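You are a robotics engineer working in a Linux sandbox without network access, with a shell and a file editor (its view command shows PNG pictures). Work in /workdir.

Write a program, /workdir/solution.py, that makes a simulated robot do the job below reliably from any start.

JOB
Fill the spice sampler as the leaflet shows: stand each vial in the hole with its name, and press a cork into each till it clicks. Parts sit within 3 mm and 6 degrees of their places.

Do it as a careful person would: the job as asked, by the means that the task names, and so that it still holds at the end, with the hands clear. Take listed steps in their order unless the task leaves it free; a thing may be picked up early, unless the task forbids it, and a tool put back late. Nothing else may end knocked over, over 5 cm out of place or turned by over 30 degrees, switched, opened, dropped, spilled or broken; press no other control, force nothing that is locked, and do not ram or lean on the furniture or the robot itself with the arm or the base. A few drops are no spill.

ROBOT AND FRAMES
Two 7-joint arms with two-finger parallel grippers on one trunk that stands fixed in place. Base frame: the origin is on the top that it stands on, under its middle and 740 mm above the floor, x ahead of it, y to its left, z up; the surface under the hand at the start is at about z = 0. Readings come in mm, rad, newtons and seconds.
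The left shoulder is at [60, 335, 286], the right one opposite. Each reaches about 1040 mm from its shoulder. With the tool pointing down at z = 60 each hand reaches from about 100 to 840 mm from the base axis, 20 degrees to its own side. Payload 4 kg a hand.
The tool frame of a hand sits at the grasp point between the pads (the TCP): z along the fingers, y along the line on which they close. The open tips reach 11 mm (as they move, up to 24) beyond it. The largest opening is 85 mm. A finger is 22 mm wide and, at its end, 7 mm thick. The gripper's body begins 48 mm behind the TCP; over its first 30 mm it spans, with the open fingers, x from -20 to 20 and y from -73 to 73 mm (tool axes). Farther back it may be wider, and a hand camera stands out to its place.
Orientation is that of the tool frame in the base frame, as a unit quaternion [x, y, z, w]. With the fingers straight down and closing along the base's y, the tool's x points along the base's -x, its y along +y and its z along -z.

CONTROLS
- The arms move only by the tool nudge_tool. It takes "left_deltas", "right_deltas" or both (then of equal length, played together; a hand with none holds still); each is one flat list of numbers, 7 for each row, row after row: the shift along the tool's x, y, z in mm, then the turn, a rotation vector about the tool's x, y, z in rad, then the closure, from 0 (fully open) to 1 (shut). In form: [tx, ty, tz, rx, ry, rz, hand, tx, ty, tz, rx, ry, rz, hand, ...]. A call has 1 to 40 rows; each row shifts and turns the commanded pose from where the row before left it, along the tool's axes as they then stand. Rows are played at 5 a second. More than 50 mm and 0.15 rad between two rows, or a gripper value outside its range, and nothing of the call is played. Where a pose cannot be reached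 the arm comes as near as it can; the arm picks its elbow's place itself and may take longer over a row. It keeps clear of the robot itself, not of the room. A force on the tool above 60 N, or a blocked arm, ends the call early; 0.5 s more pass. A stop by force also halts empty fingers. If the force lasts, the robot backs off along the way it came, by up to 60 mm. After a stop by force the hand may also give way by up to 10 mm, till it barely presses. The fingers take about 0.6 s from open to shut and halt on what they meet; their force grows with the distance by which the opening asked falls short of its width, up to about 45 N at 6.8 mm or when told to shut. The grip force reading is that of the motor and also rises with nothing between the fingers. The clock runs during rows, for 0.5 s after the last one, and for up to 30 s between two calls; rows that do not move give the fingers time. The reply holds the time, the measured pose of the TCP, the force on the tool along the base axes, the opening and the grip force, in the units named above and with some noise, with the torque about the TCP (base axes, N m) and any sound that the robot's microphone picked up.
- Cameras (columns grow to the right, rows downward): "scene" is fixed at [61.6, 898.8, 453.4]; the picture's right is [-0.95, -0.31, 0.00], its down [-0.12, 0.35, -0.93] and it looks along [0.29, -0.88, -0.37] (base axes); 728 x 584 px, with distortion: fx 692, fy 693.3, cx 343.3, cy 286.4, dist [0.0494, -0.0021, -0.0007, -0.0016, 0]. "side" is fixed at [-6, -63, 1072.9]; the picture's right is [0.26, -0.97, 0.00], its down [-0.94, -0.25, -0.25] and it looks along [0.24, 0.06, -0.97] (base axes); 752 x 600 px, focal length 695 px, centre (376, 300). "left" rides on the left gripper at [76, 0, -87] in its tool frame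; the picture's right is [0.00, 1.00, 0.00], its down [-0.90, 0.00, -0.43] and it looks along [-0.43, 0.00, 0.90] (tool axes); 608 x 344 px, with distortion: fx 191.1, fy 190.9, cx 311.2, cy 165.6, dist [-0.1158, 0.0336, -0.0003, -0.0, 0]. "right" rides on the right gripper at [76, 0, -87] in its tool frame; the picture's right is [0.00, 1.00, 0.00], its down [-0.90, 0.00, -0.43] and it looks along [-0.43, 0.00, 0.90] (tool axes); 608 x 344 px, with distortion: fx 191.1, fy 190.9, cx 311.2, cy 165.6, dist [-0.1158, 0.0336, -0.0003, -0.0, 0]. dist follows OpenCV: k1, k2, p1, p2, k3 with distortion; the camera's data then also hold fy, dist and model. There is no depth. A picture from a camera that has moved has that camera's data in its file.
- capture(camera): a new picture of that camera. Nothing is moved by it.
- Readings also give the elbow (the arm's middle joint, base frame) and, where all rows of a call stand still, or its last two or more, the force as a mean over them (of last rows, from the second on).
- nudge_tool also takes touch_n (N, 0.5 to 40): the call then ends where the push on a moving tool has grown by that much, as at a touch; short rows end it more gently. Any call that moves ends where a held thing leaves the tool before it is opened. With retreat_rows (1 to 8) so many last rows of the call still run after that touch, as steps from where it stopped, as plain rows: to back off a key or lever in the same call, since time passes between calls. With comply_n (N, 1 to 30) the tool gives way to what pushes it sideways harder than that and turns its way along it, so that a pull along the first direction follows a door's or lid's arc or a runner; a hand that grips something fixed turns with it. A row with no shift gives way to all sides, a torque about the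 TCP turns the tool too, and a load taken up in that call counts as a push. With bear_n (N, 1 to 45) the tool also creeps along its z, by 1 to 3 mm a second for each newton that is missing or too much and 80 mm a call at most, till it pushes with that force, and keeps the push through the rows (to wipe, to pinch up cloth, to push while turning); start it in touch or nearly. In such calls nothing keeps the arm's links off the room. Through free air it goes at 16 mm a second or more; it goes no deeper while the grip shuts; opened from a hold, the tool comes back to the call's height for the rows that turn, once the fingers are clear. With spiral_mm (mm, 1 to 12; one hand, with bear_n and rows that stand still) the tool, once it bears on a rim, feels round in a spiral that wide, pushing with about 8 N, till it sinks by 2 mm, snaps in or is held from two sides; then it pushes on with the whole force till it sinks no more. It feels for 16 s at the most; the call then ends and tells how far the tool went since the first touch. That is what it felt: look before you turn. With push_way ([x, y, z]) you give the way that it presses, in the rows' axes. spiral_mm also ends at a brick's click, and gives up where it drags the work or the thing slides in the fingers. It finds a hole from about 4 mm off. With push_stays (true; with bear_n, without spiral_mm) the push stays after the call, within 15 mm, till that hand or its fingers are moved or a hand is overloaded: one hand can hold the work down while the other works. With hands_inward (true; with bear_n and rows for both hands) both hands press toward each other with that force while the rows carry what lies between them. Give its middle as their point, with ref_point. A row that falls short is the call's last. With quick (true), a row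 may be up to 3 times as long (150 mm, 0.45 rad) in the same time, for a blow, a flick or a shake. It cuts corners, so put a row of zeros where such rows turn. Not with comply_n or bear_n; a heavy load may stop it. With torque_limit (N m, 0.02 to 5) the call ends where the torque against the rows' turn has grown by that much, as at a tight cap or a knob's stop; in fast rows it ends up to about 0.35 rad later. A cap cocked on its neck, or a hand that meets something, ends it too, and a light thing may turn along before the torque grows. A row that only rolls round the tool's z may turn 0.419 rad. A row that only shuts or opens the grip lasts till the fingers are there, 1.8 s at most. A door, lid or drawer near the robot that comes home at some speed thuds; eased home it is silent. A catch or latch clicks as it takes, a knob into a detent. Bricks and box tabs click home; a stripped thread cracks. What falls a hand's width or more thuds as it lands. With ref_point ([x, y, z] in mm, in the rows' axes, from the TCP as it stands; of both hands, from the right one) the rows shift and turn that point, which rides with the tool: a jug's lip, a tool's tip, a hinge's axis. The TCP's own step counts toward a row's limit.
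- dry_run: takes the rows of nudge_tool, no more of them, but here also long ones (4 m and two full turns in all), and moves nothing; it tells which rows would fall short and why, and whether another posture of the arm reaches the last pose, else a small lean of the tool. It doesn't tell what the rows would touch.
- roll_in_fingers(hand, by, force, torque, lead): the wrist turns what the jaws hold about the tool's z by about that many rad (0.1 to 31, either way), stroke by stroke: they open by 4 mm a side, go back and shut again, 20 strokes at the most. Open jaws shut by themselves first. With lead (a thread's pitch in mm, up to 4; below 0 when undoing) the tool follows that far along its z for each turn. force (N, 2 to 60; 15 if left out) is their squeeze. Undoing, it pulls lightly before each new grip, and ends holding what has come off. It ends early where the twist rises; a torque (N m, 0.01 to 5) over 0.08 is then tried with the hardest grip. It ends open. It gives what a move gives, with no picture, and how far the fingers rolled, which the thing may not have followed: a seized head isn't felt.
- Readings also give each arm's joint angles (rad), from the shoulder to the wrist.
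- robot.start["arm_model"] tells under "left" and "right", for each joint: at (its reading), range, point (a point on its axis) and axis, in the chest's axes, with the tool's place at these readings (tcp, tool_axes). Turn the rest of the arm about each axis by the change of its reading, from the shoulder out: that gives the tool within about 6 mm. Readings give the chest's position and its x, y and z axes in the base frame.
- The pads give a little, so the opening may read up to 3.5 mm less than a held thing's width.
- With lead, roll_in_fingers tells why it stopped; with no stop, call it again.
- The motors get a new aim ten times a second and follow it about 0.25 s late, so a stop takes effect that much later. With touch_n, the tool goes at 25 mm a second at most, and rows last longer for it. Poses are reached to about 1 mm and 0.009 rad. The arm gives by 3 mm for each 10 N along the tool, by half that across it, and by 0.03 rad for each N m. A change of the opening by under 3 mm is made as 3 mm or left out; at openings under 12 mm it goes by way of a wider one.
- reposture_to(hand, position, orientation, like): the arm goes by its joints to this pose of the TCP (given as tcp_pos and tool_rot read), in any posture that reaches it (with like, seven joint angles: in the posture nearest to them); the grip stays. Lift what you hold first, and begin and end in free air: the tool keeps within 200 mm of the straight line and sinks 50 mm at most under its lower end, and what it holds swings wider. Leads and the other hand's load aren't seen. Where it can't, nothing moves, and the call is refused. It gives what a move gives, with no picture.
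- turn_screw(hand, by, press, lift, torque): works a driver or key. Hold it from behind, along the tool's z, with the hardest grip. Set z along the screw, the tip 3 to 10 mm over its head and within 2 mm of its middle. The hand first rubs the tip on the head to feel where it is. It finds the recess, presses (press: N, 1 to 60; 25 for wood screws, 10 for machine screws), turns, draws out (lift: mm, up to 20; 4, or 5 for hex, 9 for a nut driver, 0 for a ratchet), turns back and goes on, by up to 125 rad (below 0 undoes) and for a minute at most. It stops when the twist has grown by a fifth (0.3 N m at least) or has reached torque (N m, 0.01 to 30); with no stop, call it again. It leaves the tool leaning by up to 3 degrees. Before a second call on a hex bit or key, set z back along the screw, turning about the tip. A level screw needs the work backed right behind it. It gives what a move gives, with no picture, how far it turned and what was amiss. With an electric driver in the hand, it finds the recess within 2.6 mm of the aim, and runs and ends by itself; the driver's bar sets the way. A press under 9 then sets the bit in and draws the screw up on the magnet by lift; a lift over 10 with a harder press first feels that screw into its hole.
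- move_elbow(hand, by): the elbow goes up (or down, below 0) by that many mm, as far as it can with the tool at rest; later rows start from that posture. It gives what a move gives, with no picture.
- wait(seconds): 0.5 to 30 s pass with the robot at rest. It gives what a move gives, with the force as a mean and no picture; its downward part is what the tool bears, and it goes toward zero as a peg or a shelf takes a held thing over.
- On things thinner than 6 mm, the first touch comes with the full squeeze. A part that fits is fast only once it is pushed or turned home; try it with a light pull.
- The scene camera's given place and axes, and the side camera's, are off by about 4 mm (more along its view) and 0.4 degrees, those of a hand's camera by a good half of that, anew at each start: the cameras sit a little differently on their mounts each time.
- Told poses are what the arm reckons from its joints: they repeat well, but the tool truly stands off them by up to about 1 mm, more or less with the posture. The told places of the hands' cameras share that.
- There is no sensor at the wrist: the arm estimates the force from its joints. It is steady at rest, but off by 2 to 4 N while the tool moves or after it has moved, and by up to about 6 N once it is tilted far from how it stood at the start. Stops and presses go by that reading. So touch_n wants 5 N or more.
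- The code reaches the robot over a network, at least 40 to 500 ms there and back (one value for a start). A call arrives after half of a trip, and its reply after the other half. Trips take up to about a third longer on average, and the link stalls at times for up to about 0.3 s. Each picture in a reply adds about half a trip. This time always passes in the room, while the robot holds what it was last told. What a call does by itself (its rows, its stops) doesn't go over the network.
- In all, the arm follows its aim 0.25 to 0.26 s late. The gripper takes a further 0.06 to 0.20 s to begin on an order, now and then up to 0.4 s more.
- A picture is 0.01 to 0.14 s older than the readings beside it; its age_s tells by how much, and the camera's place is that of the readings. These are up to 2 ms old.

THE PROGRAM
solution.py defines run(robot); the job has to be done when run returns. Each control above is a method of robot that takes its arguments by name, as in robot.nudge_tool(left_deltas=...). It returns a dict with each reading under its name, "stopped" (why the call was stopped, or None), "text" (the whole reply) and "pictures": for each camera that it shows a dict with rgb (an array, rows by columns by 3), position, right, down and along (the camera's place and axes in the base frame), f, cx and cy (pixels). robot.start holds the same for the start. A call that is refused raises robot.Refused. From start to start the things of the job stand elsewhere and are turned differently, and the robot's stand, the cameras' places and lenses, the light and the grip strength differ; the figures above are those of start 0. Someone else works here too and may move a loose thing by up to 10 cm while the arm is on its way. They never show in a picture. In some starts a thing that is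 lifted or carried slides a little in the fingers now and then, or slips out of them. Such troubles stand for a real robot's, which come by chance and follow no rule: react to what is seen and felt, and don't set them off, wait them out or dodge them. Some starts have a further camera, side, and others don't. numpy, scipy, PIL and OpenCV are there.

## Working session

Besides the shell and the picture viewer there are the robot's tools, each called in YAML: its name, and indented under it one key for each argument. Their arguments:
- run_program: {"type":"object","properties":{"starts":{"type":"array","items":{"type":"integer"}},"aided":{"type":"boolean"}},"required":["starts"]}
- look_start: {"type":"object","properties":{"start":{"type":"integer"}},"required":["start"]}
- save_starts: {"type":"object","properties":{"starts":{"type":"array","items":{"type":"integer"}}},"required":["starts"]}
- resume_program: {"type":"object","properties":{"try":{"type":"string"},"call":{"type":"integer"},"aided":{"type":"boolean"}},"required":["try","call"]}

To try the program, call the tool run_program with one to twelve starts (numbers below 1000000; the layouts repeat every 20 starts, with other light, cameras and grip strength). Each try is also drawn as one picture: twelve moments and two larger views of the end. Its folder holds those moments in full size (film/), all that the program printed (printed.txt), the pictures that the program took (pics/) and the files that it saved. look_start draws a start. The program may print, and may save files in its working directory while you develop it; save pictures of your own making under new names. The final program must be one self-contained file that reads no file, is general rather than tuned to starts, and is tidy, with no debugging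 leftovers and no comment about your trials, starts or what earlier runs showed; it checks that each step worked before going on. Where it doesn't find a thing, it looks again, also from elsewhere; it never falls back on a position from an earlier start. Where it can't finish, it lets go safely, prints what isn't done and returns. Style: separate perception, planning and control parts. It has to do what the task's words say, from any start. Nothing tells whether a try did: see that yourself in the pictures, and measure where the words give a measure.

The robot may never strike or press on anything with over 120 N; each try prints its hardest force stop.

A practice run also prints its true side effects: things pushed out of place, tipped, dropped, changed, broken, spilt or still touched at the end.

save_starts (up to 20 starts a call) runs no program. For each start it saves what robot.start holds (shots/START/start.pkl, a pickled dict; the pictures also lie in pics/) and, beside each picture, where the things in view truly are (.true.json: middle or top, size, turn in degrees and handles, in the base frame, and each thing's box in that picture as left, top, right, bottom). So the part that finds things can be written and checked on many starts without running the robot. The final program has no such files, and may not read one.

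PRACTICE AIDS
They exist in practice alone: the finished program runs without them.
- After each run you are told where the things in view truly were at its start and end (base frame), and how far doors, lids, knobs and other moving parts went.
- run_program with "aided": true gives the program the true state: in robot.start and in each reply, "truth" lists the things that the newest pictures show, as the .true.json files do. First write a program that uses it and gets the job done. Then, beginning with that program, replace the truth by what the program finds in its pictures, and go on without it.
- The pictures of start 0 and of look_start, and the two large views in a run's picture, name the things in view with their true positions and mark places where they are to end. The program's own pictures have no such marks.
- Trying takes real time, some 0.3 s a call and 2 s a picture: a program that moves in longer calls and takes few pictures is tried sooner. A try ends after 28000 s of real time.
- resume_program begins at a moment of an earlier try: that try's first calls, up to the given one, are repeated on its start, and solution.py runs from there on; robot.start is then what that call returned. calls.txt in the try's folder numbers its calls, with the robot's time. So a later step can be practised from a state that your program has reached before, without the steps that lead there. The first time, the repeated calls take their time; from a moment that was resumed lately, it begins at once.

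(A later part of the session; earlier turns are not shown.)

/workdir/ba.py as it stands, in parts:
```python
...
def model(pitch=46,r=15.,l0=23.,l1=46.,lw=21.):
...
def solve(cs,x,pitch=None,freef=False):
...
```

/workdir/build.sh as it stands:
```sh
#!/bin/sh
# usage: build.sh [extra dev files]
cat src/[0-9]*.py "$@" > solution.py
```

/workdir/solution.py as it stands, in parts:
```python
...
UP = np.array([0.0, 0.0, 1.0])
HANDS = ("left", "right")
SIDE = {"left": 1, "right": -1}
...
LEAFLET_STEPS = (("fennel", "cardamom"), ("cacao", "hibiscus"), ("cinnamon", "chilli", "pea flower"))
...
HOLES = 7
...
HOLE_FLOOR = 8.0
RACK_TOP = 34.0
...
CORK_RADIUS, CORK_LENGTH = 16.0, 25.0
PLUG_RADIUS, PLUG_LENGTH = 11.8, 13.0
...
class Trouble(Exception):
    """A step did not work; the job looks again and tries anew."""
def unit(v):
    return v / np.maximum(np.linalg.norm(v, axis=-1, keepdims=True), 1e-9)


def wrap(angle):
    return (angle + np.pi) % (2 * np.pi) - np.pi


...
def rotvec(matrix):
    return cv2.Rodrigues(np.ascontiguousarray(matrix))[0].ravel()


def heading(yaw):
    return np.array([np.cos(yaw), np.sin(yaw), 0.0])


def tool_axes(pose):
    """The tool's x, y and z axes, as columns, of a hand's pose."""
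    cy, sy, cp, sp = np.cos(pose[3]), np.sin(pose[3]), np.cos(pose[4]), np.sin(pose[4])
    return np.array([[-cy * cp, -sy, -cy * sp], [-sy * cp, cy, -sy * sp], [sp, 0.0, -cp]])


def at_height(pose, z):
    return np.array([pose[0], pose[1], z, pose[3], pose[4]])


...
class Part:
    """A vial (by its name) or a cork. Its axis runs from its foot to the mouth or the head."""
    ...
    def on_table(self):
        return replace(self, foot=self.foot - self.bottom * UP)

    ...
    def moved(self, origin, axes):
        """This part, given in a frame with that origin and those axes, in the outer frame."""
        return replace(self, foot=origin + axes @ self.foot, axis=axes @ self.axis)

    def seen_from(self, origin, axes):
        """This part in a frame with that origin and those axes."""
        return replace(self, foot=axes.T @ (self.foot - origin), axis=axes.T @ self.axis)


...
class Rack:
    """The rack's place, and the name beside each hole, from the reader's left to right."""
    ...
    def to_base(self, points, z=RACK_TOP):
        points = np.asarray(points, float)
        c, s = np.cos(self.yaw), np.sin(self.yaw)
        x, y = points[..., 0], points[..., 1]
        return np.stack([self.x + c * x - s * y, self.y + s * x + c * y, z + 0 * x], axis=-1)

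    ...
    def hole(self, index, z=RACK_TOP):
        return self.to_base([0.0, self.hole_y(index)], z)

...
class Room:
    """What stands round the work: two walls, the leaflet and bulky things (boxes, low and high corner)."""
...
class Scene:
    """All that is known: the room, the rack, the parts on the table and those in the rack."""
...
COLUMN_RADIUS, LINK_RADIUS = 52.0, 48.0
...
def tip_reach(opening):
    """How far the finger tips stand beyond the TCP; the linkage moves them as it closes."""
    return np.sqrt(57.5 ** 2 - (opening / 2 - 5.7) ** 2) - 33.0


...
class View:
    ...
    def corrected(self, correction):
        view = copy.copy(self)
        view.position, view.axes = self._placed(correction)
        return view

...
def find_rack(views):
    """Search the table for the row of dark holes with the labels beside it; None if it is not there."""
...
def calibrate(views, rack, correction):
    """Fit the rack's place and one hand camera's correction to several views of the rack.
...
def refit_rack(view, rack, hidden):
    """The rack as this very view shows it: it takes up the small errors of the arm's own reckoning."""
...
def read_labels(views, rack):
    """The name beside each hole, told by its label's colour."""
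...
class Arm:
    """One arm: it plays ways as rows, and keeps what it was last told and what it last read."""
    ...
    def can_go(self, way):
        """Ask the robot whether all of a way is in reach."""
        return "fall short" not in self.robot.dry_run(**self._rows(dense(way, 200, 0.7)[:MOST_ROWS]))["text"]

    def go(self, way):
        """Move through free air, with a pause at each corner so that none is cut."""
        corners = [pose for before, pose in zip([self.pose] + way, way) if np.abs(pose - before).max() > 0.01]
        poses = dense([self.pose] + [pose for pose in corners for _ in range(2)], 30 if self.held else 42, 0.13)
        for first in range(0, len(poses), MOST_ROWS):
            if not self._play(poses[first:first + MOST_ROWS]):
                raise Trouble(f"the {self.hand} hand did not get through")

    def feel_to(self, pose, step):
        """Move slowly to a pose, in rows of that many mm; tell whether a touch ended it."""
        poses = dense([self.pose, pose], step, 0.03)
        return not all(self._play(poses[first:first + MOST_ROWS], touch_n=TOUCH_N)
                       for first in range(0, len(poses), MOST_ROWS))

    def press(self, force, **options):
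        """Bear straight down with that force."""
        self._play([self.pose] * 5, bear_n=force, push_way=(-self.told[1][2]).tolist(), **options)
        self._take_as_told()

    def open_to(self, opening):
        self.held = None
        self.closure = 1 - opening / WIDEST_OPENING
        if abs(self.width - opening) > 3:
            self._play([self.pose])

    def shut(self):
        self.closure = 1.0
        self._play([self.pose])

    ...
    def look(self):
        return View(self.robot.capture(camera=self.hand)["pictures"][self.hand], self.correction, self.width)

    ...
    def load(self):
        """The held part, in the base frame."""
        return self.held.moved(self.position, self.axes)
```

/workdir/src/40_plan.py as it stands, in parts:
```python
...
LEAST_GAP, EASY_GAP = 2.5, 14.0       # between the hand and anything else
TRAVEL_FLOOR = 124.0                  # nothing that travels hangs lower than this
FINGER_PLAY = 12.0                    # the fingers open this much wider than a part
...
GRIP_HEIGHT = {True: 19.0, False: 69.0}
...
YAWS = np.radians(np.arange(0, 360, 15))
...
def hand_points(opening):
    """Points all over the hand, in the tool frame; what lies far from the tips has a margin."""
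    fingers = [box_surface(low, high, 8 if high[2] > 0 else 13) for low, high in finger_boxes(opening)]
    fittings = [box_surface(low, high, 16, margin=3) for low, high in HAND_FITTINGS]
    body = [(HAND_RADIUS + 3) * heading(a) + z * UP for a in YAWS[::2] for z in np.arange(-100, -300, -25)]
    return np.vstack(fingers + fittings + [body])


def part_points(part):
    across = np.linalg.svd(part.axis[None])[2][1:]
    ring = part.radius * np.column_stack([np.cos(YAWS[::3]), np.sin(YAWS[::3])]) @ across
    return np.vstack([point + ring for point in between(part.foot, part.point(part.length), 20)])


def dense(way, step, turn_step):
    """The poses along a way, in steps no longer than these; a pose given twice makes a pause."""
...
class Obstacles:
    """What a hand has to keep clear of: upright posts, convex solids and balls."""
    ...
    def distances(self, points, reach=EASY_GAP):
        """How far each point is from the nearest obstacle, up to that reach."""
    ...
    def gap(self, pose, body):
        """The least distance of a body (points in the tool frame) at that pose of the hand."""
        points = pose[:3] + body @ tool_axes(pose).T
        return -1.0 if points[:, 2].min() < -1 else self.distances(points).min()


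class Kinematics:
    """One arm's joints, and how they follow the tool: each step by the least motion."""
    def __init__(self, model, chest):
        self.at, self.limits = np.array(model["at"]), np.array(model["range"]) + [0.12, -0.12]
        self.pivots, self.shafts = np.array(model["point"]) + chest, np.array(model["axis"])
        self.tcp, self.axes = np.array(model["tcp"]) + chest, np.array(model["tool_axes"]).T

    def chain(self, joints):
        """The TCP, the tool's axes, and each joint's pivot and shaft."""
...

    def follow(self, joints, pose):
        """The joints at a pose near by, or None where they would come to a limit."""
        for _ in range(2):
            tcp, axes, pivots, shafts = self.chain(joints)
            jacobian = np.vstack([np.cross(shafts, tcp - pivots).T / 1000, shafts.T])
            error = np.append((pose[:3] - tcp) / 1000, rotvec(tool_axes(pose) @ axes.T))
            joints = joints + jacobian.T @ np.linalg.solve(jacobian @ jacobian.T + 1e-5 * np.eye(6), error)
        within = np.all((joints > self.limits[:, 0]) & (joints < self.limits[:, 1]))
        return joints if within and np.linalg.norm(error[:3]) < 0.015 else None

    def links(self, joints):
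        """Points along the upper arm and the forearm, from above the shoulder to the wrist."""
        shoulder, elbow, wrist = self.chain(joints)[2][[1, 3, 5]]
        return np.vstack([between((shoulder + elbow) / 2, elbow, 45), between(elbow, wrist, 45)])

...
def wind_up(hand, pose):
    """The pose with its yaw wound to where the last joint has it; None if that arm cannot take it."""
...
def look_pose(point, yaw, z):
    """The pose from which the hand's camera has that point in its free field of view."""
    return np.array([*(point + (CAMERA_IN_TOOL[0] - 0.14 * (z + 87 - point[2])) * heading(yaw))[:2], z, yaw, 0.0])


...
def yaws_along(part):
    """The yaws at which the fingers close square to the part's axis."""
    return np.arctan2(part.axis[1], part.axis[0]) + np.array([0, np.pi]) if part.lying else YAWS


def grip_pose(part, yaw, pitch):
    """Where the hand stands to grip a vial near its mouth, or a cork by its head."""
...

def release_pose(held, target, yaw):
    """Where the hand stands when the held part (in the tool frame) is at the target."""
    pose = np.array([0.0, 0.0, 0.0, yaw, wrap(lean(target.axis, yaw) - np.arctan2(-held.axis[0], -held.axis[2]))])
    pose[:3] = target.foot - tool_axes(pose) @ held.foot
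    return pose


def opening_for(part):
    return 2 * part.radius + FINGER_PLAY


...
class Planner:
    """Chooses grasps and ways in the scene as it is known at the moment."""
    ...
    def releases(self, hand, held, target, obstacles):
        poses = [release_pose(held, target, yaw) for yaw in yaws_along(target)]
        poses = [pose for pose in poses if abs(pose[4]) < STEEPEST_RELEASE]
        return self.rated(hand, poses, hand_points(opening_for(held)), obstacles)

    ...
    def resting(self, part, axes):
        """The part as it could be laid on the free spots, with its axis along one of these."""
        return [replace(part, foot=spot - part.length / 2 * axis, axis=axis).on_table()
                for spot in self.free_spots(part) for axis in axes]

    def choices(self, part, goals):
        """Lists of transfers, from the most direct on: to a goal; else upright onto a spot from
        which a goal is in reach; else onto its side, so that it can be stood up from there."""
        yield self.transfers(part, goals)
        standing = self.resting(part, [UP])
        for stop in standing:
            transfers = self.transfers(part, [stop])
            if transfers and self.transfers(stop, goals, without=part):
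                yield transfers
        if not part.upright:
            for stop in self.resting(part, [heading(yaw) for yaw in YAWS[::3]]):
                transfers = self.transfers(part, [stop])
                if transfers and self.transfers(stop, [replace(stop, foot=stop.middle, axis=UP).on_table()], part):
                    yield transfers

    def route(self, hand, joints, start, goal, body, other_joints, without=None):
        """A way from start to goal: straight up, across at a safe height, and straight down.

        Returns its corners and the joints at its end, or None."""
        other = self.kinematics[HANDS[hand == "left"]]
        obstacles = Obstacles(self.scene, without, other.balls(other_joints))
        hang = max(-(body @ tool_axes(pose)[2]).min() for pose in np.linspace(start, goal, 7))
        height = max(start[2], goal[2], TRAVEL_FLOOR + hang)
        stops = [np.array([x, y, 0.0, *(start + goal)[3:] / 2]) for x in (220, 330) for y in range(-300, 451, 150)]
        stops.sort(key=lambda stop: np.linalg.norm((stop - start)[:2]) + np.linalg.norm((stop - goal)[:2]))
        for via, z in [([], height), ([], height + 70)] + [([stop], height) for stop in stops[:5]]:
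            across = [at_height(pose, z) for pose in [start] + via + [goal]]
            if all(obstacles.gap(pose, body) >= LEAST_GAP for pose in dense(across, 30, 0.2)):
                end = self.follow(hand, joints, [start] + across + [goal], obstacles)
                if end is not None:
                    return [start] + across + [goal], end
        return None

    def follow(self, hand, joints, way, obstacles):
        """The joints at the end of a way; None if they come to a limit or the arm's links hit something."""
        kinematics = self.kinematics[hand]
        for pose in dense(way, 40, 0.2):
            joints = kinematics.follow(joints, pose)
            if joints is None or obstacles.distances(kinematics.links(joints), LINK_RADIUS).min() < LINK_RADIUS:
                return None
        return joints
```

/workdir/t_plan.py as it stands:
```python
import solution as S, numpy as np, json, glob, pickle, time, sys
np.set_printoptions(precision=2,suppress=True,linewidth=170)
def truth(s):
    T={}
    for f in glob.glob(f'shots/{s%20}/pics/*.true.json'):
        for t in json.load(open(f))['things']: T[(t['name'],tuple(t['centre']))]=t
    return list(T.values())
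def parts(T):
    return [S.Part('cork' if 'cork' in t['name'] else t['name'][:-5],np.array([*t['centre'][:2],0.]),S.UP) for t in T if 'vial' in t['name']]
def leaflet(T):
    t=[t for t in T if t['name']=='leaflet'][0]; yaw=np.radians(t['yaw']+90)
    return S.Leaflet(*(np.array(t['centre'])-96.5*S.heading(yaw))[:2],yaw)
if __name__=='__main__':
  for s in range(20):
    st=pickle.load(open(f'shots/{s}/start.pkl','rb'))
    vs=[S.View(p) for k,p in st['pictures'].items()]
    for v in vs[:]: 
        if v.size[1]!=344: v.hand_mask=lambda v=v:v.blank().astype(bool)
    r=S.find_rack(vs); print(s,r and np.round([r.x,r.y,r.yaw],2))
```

```bash
cd /workdir; python3 - <<'E'
s=open('src/40_plan.py').read()
old=s[s.index("        height = max(start[2], goal[2], TRAVEL_FLOOR + hang)"):s.index("            if all(obstacles.gap(pose, body) >= LEAST_GAP for pose in dense(across")]
new='''        stops = [np.array([x, y, 0.0, *(start + goal)[3:] / 2]) for x in (220, 330) for y in range(-300, 451, 150)]
        stops.sort(key=lambda stop: np.linalg.norm((stop - start)[:2]) + np.linalg.norm((stop - goal)[:2]))
        for via, extra in [([], 0), ([], 70)] + [([stop], 0) for stop in stops[:5]]:
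            across = [at_height(pose, max(pose[2], TRAVEL_FLOOR + hang + extra)) for pose in [start] + via + [goal]]
'''
s=s.replace(old,new)
open('src/40_plan.py','w').write(s)
E
cat > src/60_job.py <<'E'

# ======================================================================================
# The job
# ======================================================================================

SURVEY_HEIGHT, CLOSE_HEIGHT, PARK_HEIGHT = 220.0, 150.0, 380.0
PRESS_FORCES = (25.0, 35.0, 45.0)
MOST_TRIES = 12


class Job:
    def __init__(self, robot):
        self.robot = robot
        self.arms = {hand: Arm(robot, hand) for hand in HANDS}
        self.scene = Scene()
        self.planner = Planner(robot.start, self.scene)
        self.clicked = set()
        self.first_force = 0

    # ---- Getting about ---------------------------------------------------------------

    def other(self, arm):
        return self.arms[HANDS[arm.hand == "left"]]

    def way_to(self, arm, goal):
        """The corners of a free way to that pose, the last one straight under the one before; or None."""
        goal = wind_up(arm.hand, goal)
        body = hand_points(round(arm.width))
        if arm.held:
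            body = np.vstack([body, part_points(arm.held)])
        found = goal is not None and self.planner.route(
            arm.hand, arm.joints, arm.pose, goal, body, self.other(arm).joints)
        return found[0][1:] if found and arm.can_go(found[0]) else None

    def travel(self, arm, goal):
        """Go to a pose in free air; tell whether there was a way."""
        way = self.way_to(arm, goal)
        if way:
            arm.go(way)
        return bool(way)

    def rise(self, arm):
        """Go straight up till the hand, and what it holds, is above all parts."""
        body = part_points(arm.held) if arm.held else hand_points(round(arm.width))
        lowest = arm.position[2] + (body @ arm.axes[2]).min()
        if lowest < TRAVEL_FLOOR - 2:
            arm.go([at_height(arm.pose, arm.pose[2] + TRAVEL_FLOOR - lowest)])

    def park_pose(self, arm):
        y = 480.0 if arm.hand == "left" else max(self.scene.room.right_wall + 115, -480.0)
        return wind_up(arm.hand, np.array([300.0, y, PARK_HEIGHT, SIDE[arm.hand] * np.pi / 2, 0.0]))

    def park(self, arm):
        """Put an arm where it is out of the other one's way."""
        pose = self.park_pose(arm)
        if np.linalg.norm((arm.pose - pose)[:3]) > 20 and not self.travel(arm, pose):
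            self.reset_posture(arm)

    def reset_posture(self, arm):
        """Long series of moves swing the elbow aside; this brings it up again."""
        self.rise(arm)
        arm.go([at_height(arm.pose, arm.pose[2] + 100)])
        pose = self.park_pose(arm)
        arm.reset_posture(pose, self.planner.posture(arm.hand, arm.first_joints, arm.first_pose, pose))

    # ---- Looking ---------------------------------------------------------------------

    def views_from(self, arm, poses):
        self.park(self.other(arm))
        return [arm.look() for pose in poses if self.travel(arm, pose)]

    def sweep(self, x):
        """Pictures of the whole table from a row of places along it, by hand."""
        views = {}
        last = self.scene.room.right_wall + 110
        for hand, row in (("right", np.linspace(40, last, 4)), ("left", np.linspace(-40, 560, 5))):
            arm = self.arms[hand]
            if abs(arm.pose[1] - row[-1]) < abs(arm.pose[1] - row[0]):
                row = row[::-1]
            views[hand] = self.views_from(arm, [np.array([x, y, SURVEY_HEIGHT, SIDE[hand] * np.pi / 2, 0]) for y in row])
        return views

    def get_bearings(self):
        """Find the rack and the room, and learn how the two cameras sit."""
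        scene, views = self.scene, {hand: [] for hand in HANDS}
        for x in (310, 220, 390):
            for hand, more in self.sweep(x).items():
                views[hand] += more
            scene.rack = find_rack(views["left"] + views["right"])
            if scene.rack:
                break
        else:
            raise Trouble("the rack was not found")
        scene.room = find_room(views["left"] + views["right"], scene.rack)
        racks = []
        for hand, arm in self.arms.items():
            spots = zip(scene.rack.to_base([(-15, -90), (-15, 90), (-15, 0)]), (0.3, 1.0, 1.35))
            views[hand] += self.views_from(
                arm, [look_pose(spot, SIDE[hand] * np.pi * turns, CLOSE_HEIGHT) for spot, turns in spots])
            rack, arm.correction, share = calibrate(views[hand], scene.rack, arm.correction)
            if share < 0.3:
                raise Trouble(f"the {hand} camera does not show the rack clearly")
            views[hand] = [view.corrected(arm.correction) for view in views[hand]]
            racks.append((rack.x, rack.y, rack.yaw))
        views = views["left"] + views["right"]
        scene.rack = Rack(*np.mean(racks, axis=0))
        scene.rack.names = read_labels(views, scene.rack)
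        scene.room = find_room(views, scene.rack)
        find_parts(views, scene)

    def look_round(self, x):
        views = self.sweep(x)
        find_parts(views["left"] + views["right"], self.scene)

    def check_place(self, arm, part):
        """Look at a part from where the hand is, and put its place right."""
        seen = refit_part([arm.look()], part, self.scene)
        if seen is None:
            raise Trouble(f"the {part.name} is not where it was")
        shift = np.linalg.norm(part_points(seen).mean(axis=0) - part_points(part).mean(axis=0))
        swing = np.linalg.norm(seen.axis - part.axis)
        part.foot, part.axis = seen.foot, seen.axis
        return shift + 30 * swing

    # ---- Handling a part -------------------------------------------------------------

    def first_possible(self, transfers, part):
        """The first of these transfers that the arms can carry out from where they are, and the way to it."""
        for hand in dict.fromkeys(transfer.hand for transfer in transfers):
            arm = self.arms[hand]
            self.park(self.other(arm))
            arm.open_to(opening_for(part))
            for transfer in self.planner.varied([transfer for transfer in transfers if transfer.hand == hand]):
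                ways = self.planner.both_ways(transfer, part, arm.joints, arm.pose, self.other(arm).joints)
                if ways and arm.can_go(ways[0] + ways[1]):
                    return transfer, ways[0][1:]
        return None

    def pick(self, arm, part, transfer, way):
        """Take the part. Returns False, having not touched it, where it lies otherwise than planned."""
        arm.go(way[:-1])
        if self.check_place(arm, part) > 6:
            return False
        grip = regrip_pose(part, transfer.grip)
        arm.go([at_height(grip, arm.pose[2])])
        if arm.feel_to(grip, 5) and arm.position[2] > grip[2] + 3:
            raise Trouble(f"the fingers met something on their way to the {part.name}")
        if self.check_place(arm, part) > 5:
            self.rise(arm)
            return False
        arm.shut()
        if abs(arm.width - 2 * part.radius) > 3.5:
            raise Trouble(f"the fingers did not get hold of the {part.name}")
        arm.held = squared_up(part.seen_from(arm.position, arm.axes))
        arm.look()
        self.scene.loose.remove(part)
        self.rise(arm)
        return True

    def carry(self, arm, targets, yaw):
        """Bring the held part above one of the targets. Returns it and the pose that puts the part there."""
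        obstacles = Obstacles(self.scene)
        for target in targets:
            poses = self.planner.releases(arm.hand, arm.held, target, obstacles)
            for _, pose in sorted(poses, key=lambda entry: entry[0] + 5 * abs(entry[1][3] - yaw))[:8]:
                way = self.way_to(arm, pose)
                if way:
                    arm.go(way[:-1])
                    return target, pose
        raise Trouble(f"there is no way to carry the {arm.held.name} there")

    def lower_onto_table(self, arm, target, pose):
        if not arm.feel_to(at_height(pose, pose[2] + 14), 5):
            arm.feel_to(at_height(pose, pose[2] - 4), 2)
        self.let_go(arm)
        self.scene.loose.append(target)

    def let_go(self, arm):
        arm.open_to(opening_for(arm.held))
        self.rise(arm)

    def lower_into_rack(self, arm, hole, pose):
        """Put the held vial into its hole, or the held cork into the vial there."""
        name = arm.held.name
        depth = PLUG_LENGTH if arm.held.is_cork else RACK_TOP - HOLE_FLOOR
        floor = self.scene.goal(name, hole).foot[2]
        for _ in range(3):
            if arm.feel_to(at_height(arm.pose, arm.pose[2] + floor + depth + 12 - arm.load.foot[2]), 5):
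                arm.go([at_height(arm.pose, arm.pose[2] + 12)])
            view = arm.look()
            arm.held = refit_held(view, arm.held, arm.position, arm.axes, self.scene)
            aim = refit_rack(view, self.scene.rack, covered(view, self.scene, arm.load)).hole(hole, floor)
            for height, step in ((depth + 5, 4), (-8, 2)):
                pose = arm.pose + np.append(aim + height * UP - arm.load.foot, (0, 0))
                if arm.feel_to(pose, step):
                    break
            if arm.load.foot[2] > floor + depth / 2:
                arm.press(12, spiral_mm=4)
            if arm.load.foot[2] < floor + depth / 2:
                self.let_go(arm)
                self.scene.placed.append(self.scene.goal(name, hole))
                return
            arm.go([at_height(arm.pose, arm.pose[2] + 30)])
        raise Trouble(f"the {name} does not go in")

    def move_one(self, name, holes):
        """Move a part of that name to one of the holes, or else a step nearer to that."""
        goals = [self.scene.goal(name, hole) for hole in holes]
        parts = [part for part in self.scene.loose if part.name == name]
        for part, transfers in self.planner.all_choices(parts, goals):
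            found = self.first_possible(transfers, part)
            if found:
                transfer, way = found
                arm = self.arms[transfer.hand]
                if self.pick(arm, part, transfer, way):
                    target, pose = self.carry(arm, [transfer.target], transfer.release[3])
                    if target in goals:
                        self.lower_into_rack(arm, holes[goals.index(target)], pose)
                    else:
                        self.lower_onto_table(arm, target, pose)
                return
        for arm in self.arms.values():
            self.reset_posture(arm)
        raise Trouble(f"there is no way to take the {name}" if parts else f"the {name} is not to be seen")

    def press_cork(self, hole):
        """Press the cork that sits in that vial with the shut finger tips, till it clicks."""
        top = self.scene.goal("cork", hole).point(CORK_LENGTH + tip_reach(0))
        for arm in sorted(self.arms.values(), key=lambda arm: np.linalg.norm(arm.position - top)):
            poses = [np.array([*(top + 16 * UP), yaw, 0.0]) for yaw in np.append(arm.pose[3], YAWS)]
            rated = self.planner.rated(arm.hand, poses, hand_points(0), Obstacles(self.scene))
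            if rated:
                self.park(self.other(arm))
            for _, pose in sorted(rated, key=lambda entry: abs(entry[1][3] - arm.pose[3]))[:6]:
                if self.travel(arm, pose):
                    return self.bear_on_cork(arm, hole, top)
        raise Trouble("there is no way to press the cork")

    def bear_on_cork(self, arm, hole, top):
        arm.shut()
        clicks = arm.clicks
        if not arm.feel_to(at_height(arm.pose, top[2] - 6), 2) or abs(arm.position[2] - top[2]) > 5:
            raise Trouble("the cork does not sit in the vial")
        for self.first_force in range(self.first_force, len(PRESS_FORCES)):
            if arm.clicks == clicks:
                arm.press(PRESS_FORCES[self.first_force])
            if arm.clicks > clicks:
                self.clicked.add(hole)
                break
        arm.go([at_height(arm.pose, arm.pose[2] + 40)])
        if hole not in self.clicked:
            raise Trouble("the cork did not click")

    def free_hands(self):
        """Set down what a hand still holds, and lift both hands."""
        for arm in self.arms.values():
            if arm.held:
                self.rise(arm)
                axes = [UP] if arm.load.axis[2] > 0.3 else [heading(yaw) for yaw in YAWS[::3]]
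                self.lower_onto_table(arm, *self.carry(arm, self.planner.resting(arm.load, axes), arm.pose[3]))
            elif 10 < arm.width < 2 * CORK_RADIUS + 4:
                arm.open_to(arm.width + FINGER_PLAY)
            self.rise(arm)

    # ---- The steps -------------------------------------------------------------------

    def empty_holes(self, name):
        """The holes that still lack a part of that name."""
        holes = range(HOLES) if name == "cork" else [self.scene.rack.names.index(name)]
        return [hole for hole in holes if not any(
            np.linalg.norm(part.foot - self.scene.goal(name, hole).foot) < 10 for part in self.scene.placed)]

    def next_step(self):
        """What is to be done next, by the leaflet; None when all is done."""
        for name in itertools.chain(*LEAFLET_STEPS):
            if self.empty_holes(name):
                return lambda: self.move_one(name, self.empty_holes(name))
        unpressed = set(range(HOLES)) - set(self.empty_holes("cork")) - self.clicked
        if unpressed:
            return lambda: self.press_cork(min(unpressed))
        if self.empty_holes("cork"):
            return lambda: self.move_one("cork", self.empty_holes("cork"))
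        return None

    def do(self):
        self.get_bearings()
        rows = itertools.cycle((310, 220, 390))
        tries, progress, unsure = 0, 0, False
        while tries < MOST_TRIES:
            try:
                if unsure:
                    self.free_hands()
                    self.look_round(next(rows))
                    unsure = False
                step = self.next_step()
                if step is None:
                    return
                step()
            except (Trouble, self.robot.Refused) as trouble:
                print(f"Looking again: {trouble}")
                unsure = True
            done = len(self.scene.placed) + len(self.clicked)
            tries, progress = (0 if done > progress else tries + 1), max(done, progress)
        raise Trouble("a step failed again and again")


def run(robot):
    job = Job(robot)
    try:
        job.do()
        print("The sampler is filled and corked.")
    except Trouble as trouble:
        print(f"Not finished: {trouble}")
    for arm in job.arms.values():
        job.park(arm)
E
python3 - <<'E'
s=open('/workdir/src/40_plan.py').read()
s=s.replace('''def release_pose(held''','''def regrip_pose(part, planned):
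    """The planned grip, fitted to where the part now lies."""
    yaw = planned[3]
    if part.lying:
        yaw += wrap(2 * (yaws_along(part)[0] - yaw)) / 2
    return grip_pose(part, yaw, planned[4])


def squared_up(held):
    """A part (in the tool frame) as the pads turn and centre it when they close."""
    point, axis = held.point(GRIP_HEIGHT[held.is_cork]) * (1, 0, 1), unit(held.axis * (1, 0, 1))
    return replace(held, foot=point - GRIP_HEIGHT[held.is_cork] * axis, axis=axis)


def release_pose(held''')
old=s[s.index("    def choices(self, part, goals):"):s.index("    def route(self")]
new='''    def by_way_of(self, part, stops, goals):
        """Transfers to those stops on the table from which the part can be brought on:
        from an upright stop to a goal, from a lying one onto its foot."""
        for stop in stops:
            transfers = self.transfers(part, [stop])
            onward = goals if stop.upright else [replace(stop, foot=stop.middle, axis=UP).on_table()]
            if transfers and self.transfers(stop, onward, without=part):
                yield part, transfers

    def all_choices(self, parts, goals):
        """Parts, each with a list of transfers, from the most direct way on."""
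        middle = np.mean([goal.foot for goal in goals], axis=0)
        parts = sorted(parts, key=lambda part: (not part.upright, np.linalg.norm(part.foot - middle)))
        for part, goal in itertools.product(parts, goals):
            yield part, self.transfers(part, [goal])
        for part in parts:
            yield from self.by_way_of(part, self.resting(part, [UP]), goals)
        for part in parts:
            if not part.upright:
                yield from self.by_way_of(part, self.resting(part, [heading(yaw) for yaw in YAWS[::3]]), goals)

    @staticmethod
    def varied(transfers):
        """The best transfers, without those that are much like a better one."""
        chosen = []
        for transfer in transfers:
            angles = np.append(transfer.grip[3:] * (1, 3), transfer.release[3])
            if len(chosen) < 20 and all(np.abs(angles - other).max() > 0.4 for other in chosen):
                chosen.append(angles)
                yield transfer

    def both_ways(self, transfer, part, joints, start, other_joints):
        """The way to the part and the way on with it; None if either is barred."""
        body = hand_points(opening_for(part))
        there = self.route(transfer.hand, joints, start, transfer.grip, body, other_joints)
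        if there is None:
            return None
        body = np.vstack([body, part_points(part.seen_from(transfer.grip[:3], tool_axes(transfer.grip)))])
        onward = self.route(transfer.hand, there[1], transfer.grip, transfer.release, body, other_joints, part)
        return onward and (there[0], onward[0])

    def posture(self, hand, joints, start, goal):
        """The joints that an arm would have at the goal, had it come straight from that start."""
        for pose in dense([start, goal], 30, 0.1):
            joints = self.kinematics[hand].step(joints, pose)
        return joints

'''
s=s.replace(old,new)
old=s[s.index("    def follow(self, joints, pose):"):s.index("    def links(self")]
new='''    def step(self, joints, pose):
        """The joints at a pose near by."""
        for _ in range(2):
            tcp, axes, pivots, shafts = self.chain(joints)
            jacobian = np.vstack([np.cross(shafts, tcp - pivots).T / 1000, shafts.T])
            error = np.append((pose[:3] - tcp) / 1000, rotvec(tool_axes(pose) @ axes.T))
            joints = joints + jacobian.T @ np.linalg.solve(jacobian @ jacobian.T + 1e-5 * np.eye(6), error)
        return joints

    def allows(self, joints):
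        return np.all((joints > self.limits[:, 0]) & (joints < self.limits[:, 1]))

'''
s=s.replace(old,new)
s=s.replace('''            joints = kinematics.follow(joints, pose)
            if joints is None or obstacles.distances(kinematics.links(joints), LINK_RADIUS).min() < LINK_RADIUS:
                return None
''','''            joints = kinematics.step(joints, pose)
            if not kinematics.allows(joints):
                return None
            if obstacles.distances(kinematics.links(joints), LINK_RADIUS).min() < LINK_RADIUS:
                return None
''')
s=s.replace("np.array(model[\"range\"]) + [0.12, -0.12]","np.array(model[\"range\"]) + [0.06, -0.06]")
open('/workdir/src/40_plan.py','w').write(s)
E
cat > fake.py <<'E'
"""Kinematic stand-in for the robot, to test planning and job logic offline."""
import solution as S, numpy as np, pickle, sys, time
from scipy.spatial.transform import Rotation as Rot
from t_plan import truth, parts, leaflet
np.set_printoptions(precision=2,suppress=True,linewidth=170)
RACK={0:(335,60),1:(285,110),2:(335,10),3:(335,-40),4:(335,-90),5:(285,-90),6:(285,60),7:(335,-40),8:(235,10),9:(335,-40),10:(335,-40),11:(335,60),12:(335,-90),13:(285,60),14:(235,-40),15:(235,-90),16:(235,-40),17:(335,-40),18:(285,10),19:(285,60)}
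NAMES=tuple(S.NAME_COLOURS)
class Fake:
    class Refused(Exception): pass
    def __init__(s,n,slip,seed):
        s.start=pickle.load(open(f'shots/{n}/start.pkl','rb')); T=truth(n)
        s.parts=parts(T); s.rack=S.Rack(*RACK[n],0.,NAMES); wall=s.rack.y-555; back=s.rack.x+410
        s.room=S.Room(wall,back,wall+1215,leaflet(T),(((back-110,wall,0),(back,wall+232,145)),))
        s.k={h:S.Kinematics(s.start['arm_model'][h],s.start['chest position']) for h in S.HANDS}
        s.q={h:np.array(s.start[h+'_joint angles']) for h in S.HANDS}
        s.p={h:np.array(s.start[h+'_tcp_pos']) for h in S.HANDS}; s.R={h:Rot.from_quat(s.start[h+'_tool_rot']).as_matrix() for h in S.HANDS}
        s.w={h:85. for h in S.HANDS}; s.held={h:None for h in S.HANDS}; s.t=0; s.slip=slip; s.rng=np.random.default_rng(seed); s.picks=0; s.resets=0; s.log=[]; s.drops=0
    def reply(s,stopped=None,text=''):
        d={'stopped':stopped,'text':text}
        for h in S.HANDS: d.update({h+'_tcp_pos':s.p[h],h+'_tool_rot':Rot.from_matrix(s.R[h]).as_quat(),h+'_width':s.w[h],h+'_joint angles':s.q[h]})
        return d
    def dry_run(s,**k): return {'text':'ok'}
    def track(s,h):
        k=s.k[h]; q=s.q[h]
        for _ in range(3):
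            tcp,ax,P,A=k.chain(q); J=np.vstack([np.cross(A,tcp-P).T/1000,A.T]); e=np.append((s.p[h]-tcp)/1000,S.rotvec(s.R[h]@ax.T))
            q=q+J.T@np.linalg.solve(J@J.T+1e-5*np.eye(6),e)
        s.q[h]=q
    def reposture_to(s,hand,position,like,orientation):
        s.resets+=1; s.q[hand]=np.array(like); s.p[hand]=np.array(position); s.R[hand]=Rot.from_quat(orientation).as_matrix(); return s.reply()
    def drop(s,h):
        p=s.held[h].moved(s.p[h],s.R[h]); s.held[h]=None; s.w[h]=0; s.drops+=1
        sc=S.Scene(s.room,s.rack,s.parts,[]); ob=S.Obstacles(sc)
        while True:
            c=p.middle+s.rng.normal(0,60,3); kind=s.rng.choice(3,p=[.3,.4,.3] if p.is_cork else [.15,.85,0])
            ax=[S.UP,S.heading(s.rng.uniform(0,7)),-S.UP][kind]
            q=S.Part(p.name,c-ax*p.length/2,ax).on_table()
            if ob.distances(S.part_points(q)).min()>1 and c[0]>0: break
        s.parts.append(q); s.log.append(f'DROP {q.name} {q.middle} {q.axis}')
    def nudge_tool(s,touch_n=None,bear_n=None,**k):
        h='left' if 'left_deltas' in k else 'right'; rows=np.reshape(k[h+'_deltas'],(-1,7)); assert len(rows)<=40
        s.t+=.5
        if bear_n: return s.reply(text='heard: snap')
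        for r in rows:
            assert np.linalg.norm(r[:3])<=50 and np.linalg.norm(r[3:6])<=.15,r
            s.t+=.2
            s.p[h]=s.p[h]+s.R[h]@r[:3]; s.R[h]=s.R[h]@Rot.from_rotvec(r[3:6]).as_matrix(); s.track(h)
            if r[6]==1 and s.w[h]>35:
                g=s.p[h]+s.R[h][:,2]*13; s.w[h]=0
                for p in s.parts:
                    if np.linalg.norm(p.point(S.GRIP_HEIGHT[p.is_cork])-g)<14:
                        s.parts.remove(p); s.held[h]=p.seen_from(s.p[h],s.R[h]); s.w[h]=2*p.radius; s.picks+=1
                        s.log.append(f'{h[0]} {p.name[:4]} {np.degrees(np.arctan2(s.R[h][2,0],-s.R[h][2,2])):.0f}'); break
            elif r[6]<1:
                s.w[h]=85*(1-r[6])
                if s.held[h]:
                    p=s.held[h].moved(s.p[h],s.R[h]); s.held[h]=None
                    if p.bottom<4: p=p.on_table(); s.log.append('(table)')
                    s.parts.append(p)
            if s.held[h]:
                p=s.held[h].moved(s.p[h],s.R[h])
                if p.bottom>100 and not touch_n and s.rng.random()<s.slip/15: s.drop(h); return s.reply('left')
                inr=abs(p.foot[0]-s.rack.x)<3 and abs(p.foot[1]-s.rack.y)<150
                if touch_n and p.bottom<((84.5 if p.is_cork else 8.5) if inr else 0.5): return s.reply('touch')
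            elif touch_n and s.w[h]==0 and s.p[h][2]<134: return s.reply('touch')
        return s.reply()
def play(n,slip=0,seed=0):
    f=Fake(n,slip,seed)
    S.Arm.look=lambda a:type('V',(),{'corrected':lambda v,c:v})()
    S.find_rack=lambda v:f.rack; S.find_room=lambda v,r:f.room; S.calibrate=lambda v,r,c:(r,c,1); S.read_labels=lambda v,r:NAMES
    def fp(v,sc):
        sc.loose=[S.replace(p) for p in f.parts if p.bottom<4]; sc.placed=[S.replace(p) for p in f.parts if p.bottom>=4]
    S.find_parts=fp; S.refit_part=lambda v,p,sc:p; S.refit_held=lambda v,h,*a:h; S.refit_rack=lambda v,r,m:r; S.covered=lambda *a:None
    t=time.time(); S.run(f)
    print(n,'placed',sum(p.bottom>4 for p in f.parts),'picks',f.picks,'drops',f.drops,'resets',f.resets,'sim %.0f cpu %.0f'%(f.t,time.time()-t),'|',', '.join(f.log),f.q['left'],f.q['right'],flush=True)
if __name__=='__main__':
    for n in sys.argv[3:]: play(int(n),float(sys.argv[1]),int(sys.argv[2])+int(n))
E
sh build.sh; export OMP_NUM_THREADS=1 OPENBLAS_NUM_THREADS=1; timeout 500 python3 fake.py 0 0 0 1 8
```

```text
The sampler is filled and corked.
0 placed 14 picks 14 drops 0 resets 0 sim 383 cpu 4 | l fenn 0, l card -15, l caca -0, l hibi -0, l cinn 0, l chil 0, l pea  0, l cork 0, l cork -0, r cork 0, r cork 0, r cork -0, r cork -0, l cork -30 [ 0.36 -0.14  0.8   1.72  0.1   1.53  2.  ] [ 0.73 -0.26  0.69  1.79  0.17  1.55  1.51]
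Looking again: there is no way to take the cinnamon
Looking again: there is no way to take the cinnamon
Looking again: there is no way to take the cinnamon
Looking again: there is no way to take the cinnamon
Looking again: there is no way to take the cinnamon
Looking again: there is no way to take the cinnamon
Looking again: there is no way to take the cinnamon
Looking again: there is no way to take the cinnamon
Looking again: there is no way to take the cinnamon
Looking again: there is no way to take the cinnamon
Looking again: there is no way to take the cinnamon
Looking again: there is no way to take the cinnamon
Not finished: a step failed again and again
1 placed 4 picks 4 drops 0 resets 28 sim 246 cpu 57 | r fenn 0, r card 15, r caca 45, r hibi -30 [ 0.37 -0.14  0.81  1.72  0.1   1.53 -4.29] [ 0.41 -0.2   0.32  1.79  0.06  1.54  1.47]
The sampler is filled and corked.
8 placed 14 picks 14 drops 0 resets 0 sim 399 cpu 3 | r fenn -30, l card -0, r caca -0, r hibi 0, r cinn -30, l chil -30, l pea  -0, l cork 0, l cork 0, l cork 0, r cork -0, l cork -15, r cork -15, r cork -0 [ 0.58 -0.19  0.95  1.72  0.15  1.53  1.93] [ 0.79 -0.28  0.88  1.76  0.22  1.56  1.64]
```

```bash
cd /workdir; python3 - <<'E'
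import pickle,numpy as np
np.set_printoptions(precision=2,suppress=True,linewidth=170)
for s in range(20):
    st=pickle.load(open(f'shots/{s}/start.pkl','rb'))
    print(s,*[np.array(st[h+k]) for h in('left','right') for k in('_tcp_pos','_joint angles')], st['left_tool_rot'])
E
```

```text
0 [428.2 166.4 321.9] [-0.02  0.28 -0.59  1.53  0.15  1.38  2.57] [ 426.8 -170.9  316.8] [-0.17  0.31 -0.78  1.55  0.22  1.37  2.51] [0.0, 1.0, 0.0, -0.001]
1 [466.5 507.9 286.2] [ 0.06  0.38  0.68  1.53 -0.24  1.32 -2.49] [376.9 -11.2 300.3] [ 0.75  0.35 -0.05  1.45  0.02  1.34  2.34] [-0.001, 1.0, 0.0, 0.001]
2 [406.2 215.4 318.8] [-0.65  0.5  -1.48  1.64  0.5   1.47  2.27] [ 491.2 -233.3  287.8] [-0.45  0.56 -1.11  1.49  0.5   1.41  2.46] [-0.001, 1.0, 0.001, 0.0]
3 [365.9  87.2 332.8] [ 0.42  0.21 -0.31  1.55  0.07  1.39  2.4 ] [ 415.5 -197.1  332.1] [-0.33  0.27 -0.88  1.57  0.21  1.4   2.57] [-0.001, 1.0, 0.0, 0.0]
4 [430.1 163.6 352.5] [-0.07  0.29 -0.66  1.44  0.17  1.48  2.55] [ 432.2 -156.3  325.3] [-0.11  0.33 -0.76  1.5   0.23  1.41  2.48] [0.0, 1.0, 0.0, 0.0]
5 [428.6 166.5 334.5] [-0.02  0.27 -0.58  1.5   0.15  1.41  2.58] [ 429.9 -164.9  294.1] [-0.16  0.35 -0.8   1.59  0.25  1.31  2.47] [0.0, 1.0, 0.0, 0.0]
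6 [382.  255.8 330.7] [ 2.18 -0.59  1.3   1.75  0.56  1.56  2.21] [ 445.3 -113.1  299.5] [ 0.11  0.39 -0.59  1.46  0.22  1.35  2.43] [0.0, 1.0, 0.0, 0.0]
7 [423.1 179.8 294. ] [ 0.    0.26 -0.5   1.63  0.13  1.28  2.62] [ 446.6 -108.8  290.7] [ 0.12  0.41 -0.59  1.48  0.23  1.33  2.42] [0.0, 1.0, 0.001, -0.001]
8 [407.1 360.8 337.4] [ 2.05 -0.81  1.17  1.69  0.75  1.77  2.29] [375.4 -24.  304. ] [ 0.73  0.32 -0.05  1.48  0.02  1.34  2.36] [-0.001, 1.0, -0.001, 0.0]
9 [361.6 104.  350.4] [ 0.3   0.18 -0.42  1.54  0.08  1.44  2.42] [ 431.4 -159.2  330.7] [-0.12  0.33 -0.77  1.49  0.23  1.42  2.49] [0.0, 1.0, 0.001, 0.001]
10 [529.2 255.  250.1] [-0.48  0.73 -1.19  1.45  0.67  1.41  2.42] [369.1 -70.1 343.9] [ 0.67  0.22 -0.04  1.49  0.01  1.43  2.44] [-0.001, 1.0, 0.0, 0.001]
11 [362.5 283.4 337. ] [ 2.   -0.55  1.21  1.8   0.52  1.56  2.3 ] [373.1 -49.3 313.3] [ 0.62  0.28 -0.15  1.51  0.04  1.35  2.37] [0.002, 1.0, -0.001, 0.002]
12 [536.8  83.9 355.7] [ 0.26  0.6  -0.48  0.93  0.27  1.66  2.5 ] [ 426.8 -337.8  315.8] [ 2.09 -0.71  1.35  1.7   0.7   1.61  2.37] [-0.001, 1.0, 0.0, 0.0]
13 [433.2 328.1 321.5] [-0.94  0.63 -1.61  1.61  0.63  1.56  2.45] [ 444.7 -117.6  279.1] [ 0.07  0.41 -0.63  1.52  0.24  1.29  2.41] [-0.001, 1.0, 0.0, 0.001]
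14 [433.  155.3 278.3] [ 0.02  0.33 -0.56  1.61  0.18  1.25  2.52] [ 440.4 -131.3  277.9] [ 0.03  0.39 -0.65  1.56  0.24  1.28  2.43] [0.0, 1.0, 0.0, 0.0]
15 [366.1  86.  342.9] [ 0.43  0.21 -0.3   1.52  0.06  1.42  2.4 ] [ 458.1 -292.9  247.3] [-0.76  0.75 -1.51  1.71  0.76  1.43  2.28] [0.0, 1.0, 0.0, 0.0]
16 [473.8 266.2 252. ] [-0.54  0.52 -1.06  1.64  0.47  1.26  2.53] [ 432.7 -156.6  256.9] [-0.08  0.38 -0.72  1.66  0.27  1.2   2.45] [-0.001, 1.0, 0.001, 0.0]
17 [427.4 169.6 328.8] [-0.09  0.29 -0.67  1.52  0.18  1.4   2.55] [ 463.9 -283.8  260.7] [-0.71  0.65 -1.37  1.66  0.65  1.38  2.39] [0.0, 1.0, 0.0, 0.0]
18 [459.3 512.1 338.3] [-0.06  0.32  0.53  1.4  -0.16  1.46 -2.55] [375.9 -16.6 253.7] [ 0.73  0.37 -0.07  1.57  0.03  1.2   2.34] [-0.001, 1.0, 0.0, 0.0]
19 [510.4 404.7 318.7] [ 0.43  0.45  0.95  1.41 -0.36  1.47 -2.63] [455.1 -64.3 253.9] [ 0.35  0.47 -0.38  1.46  0.18  1.25  2.4 ] [0.0, 1.0, 0.0, 0.0]
```

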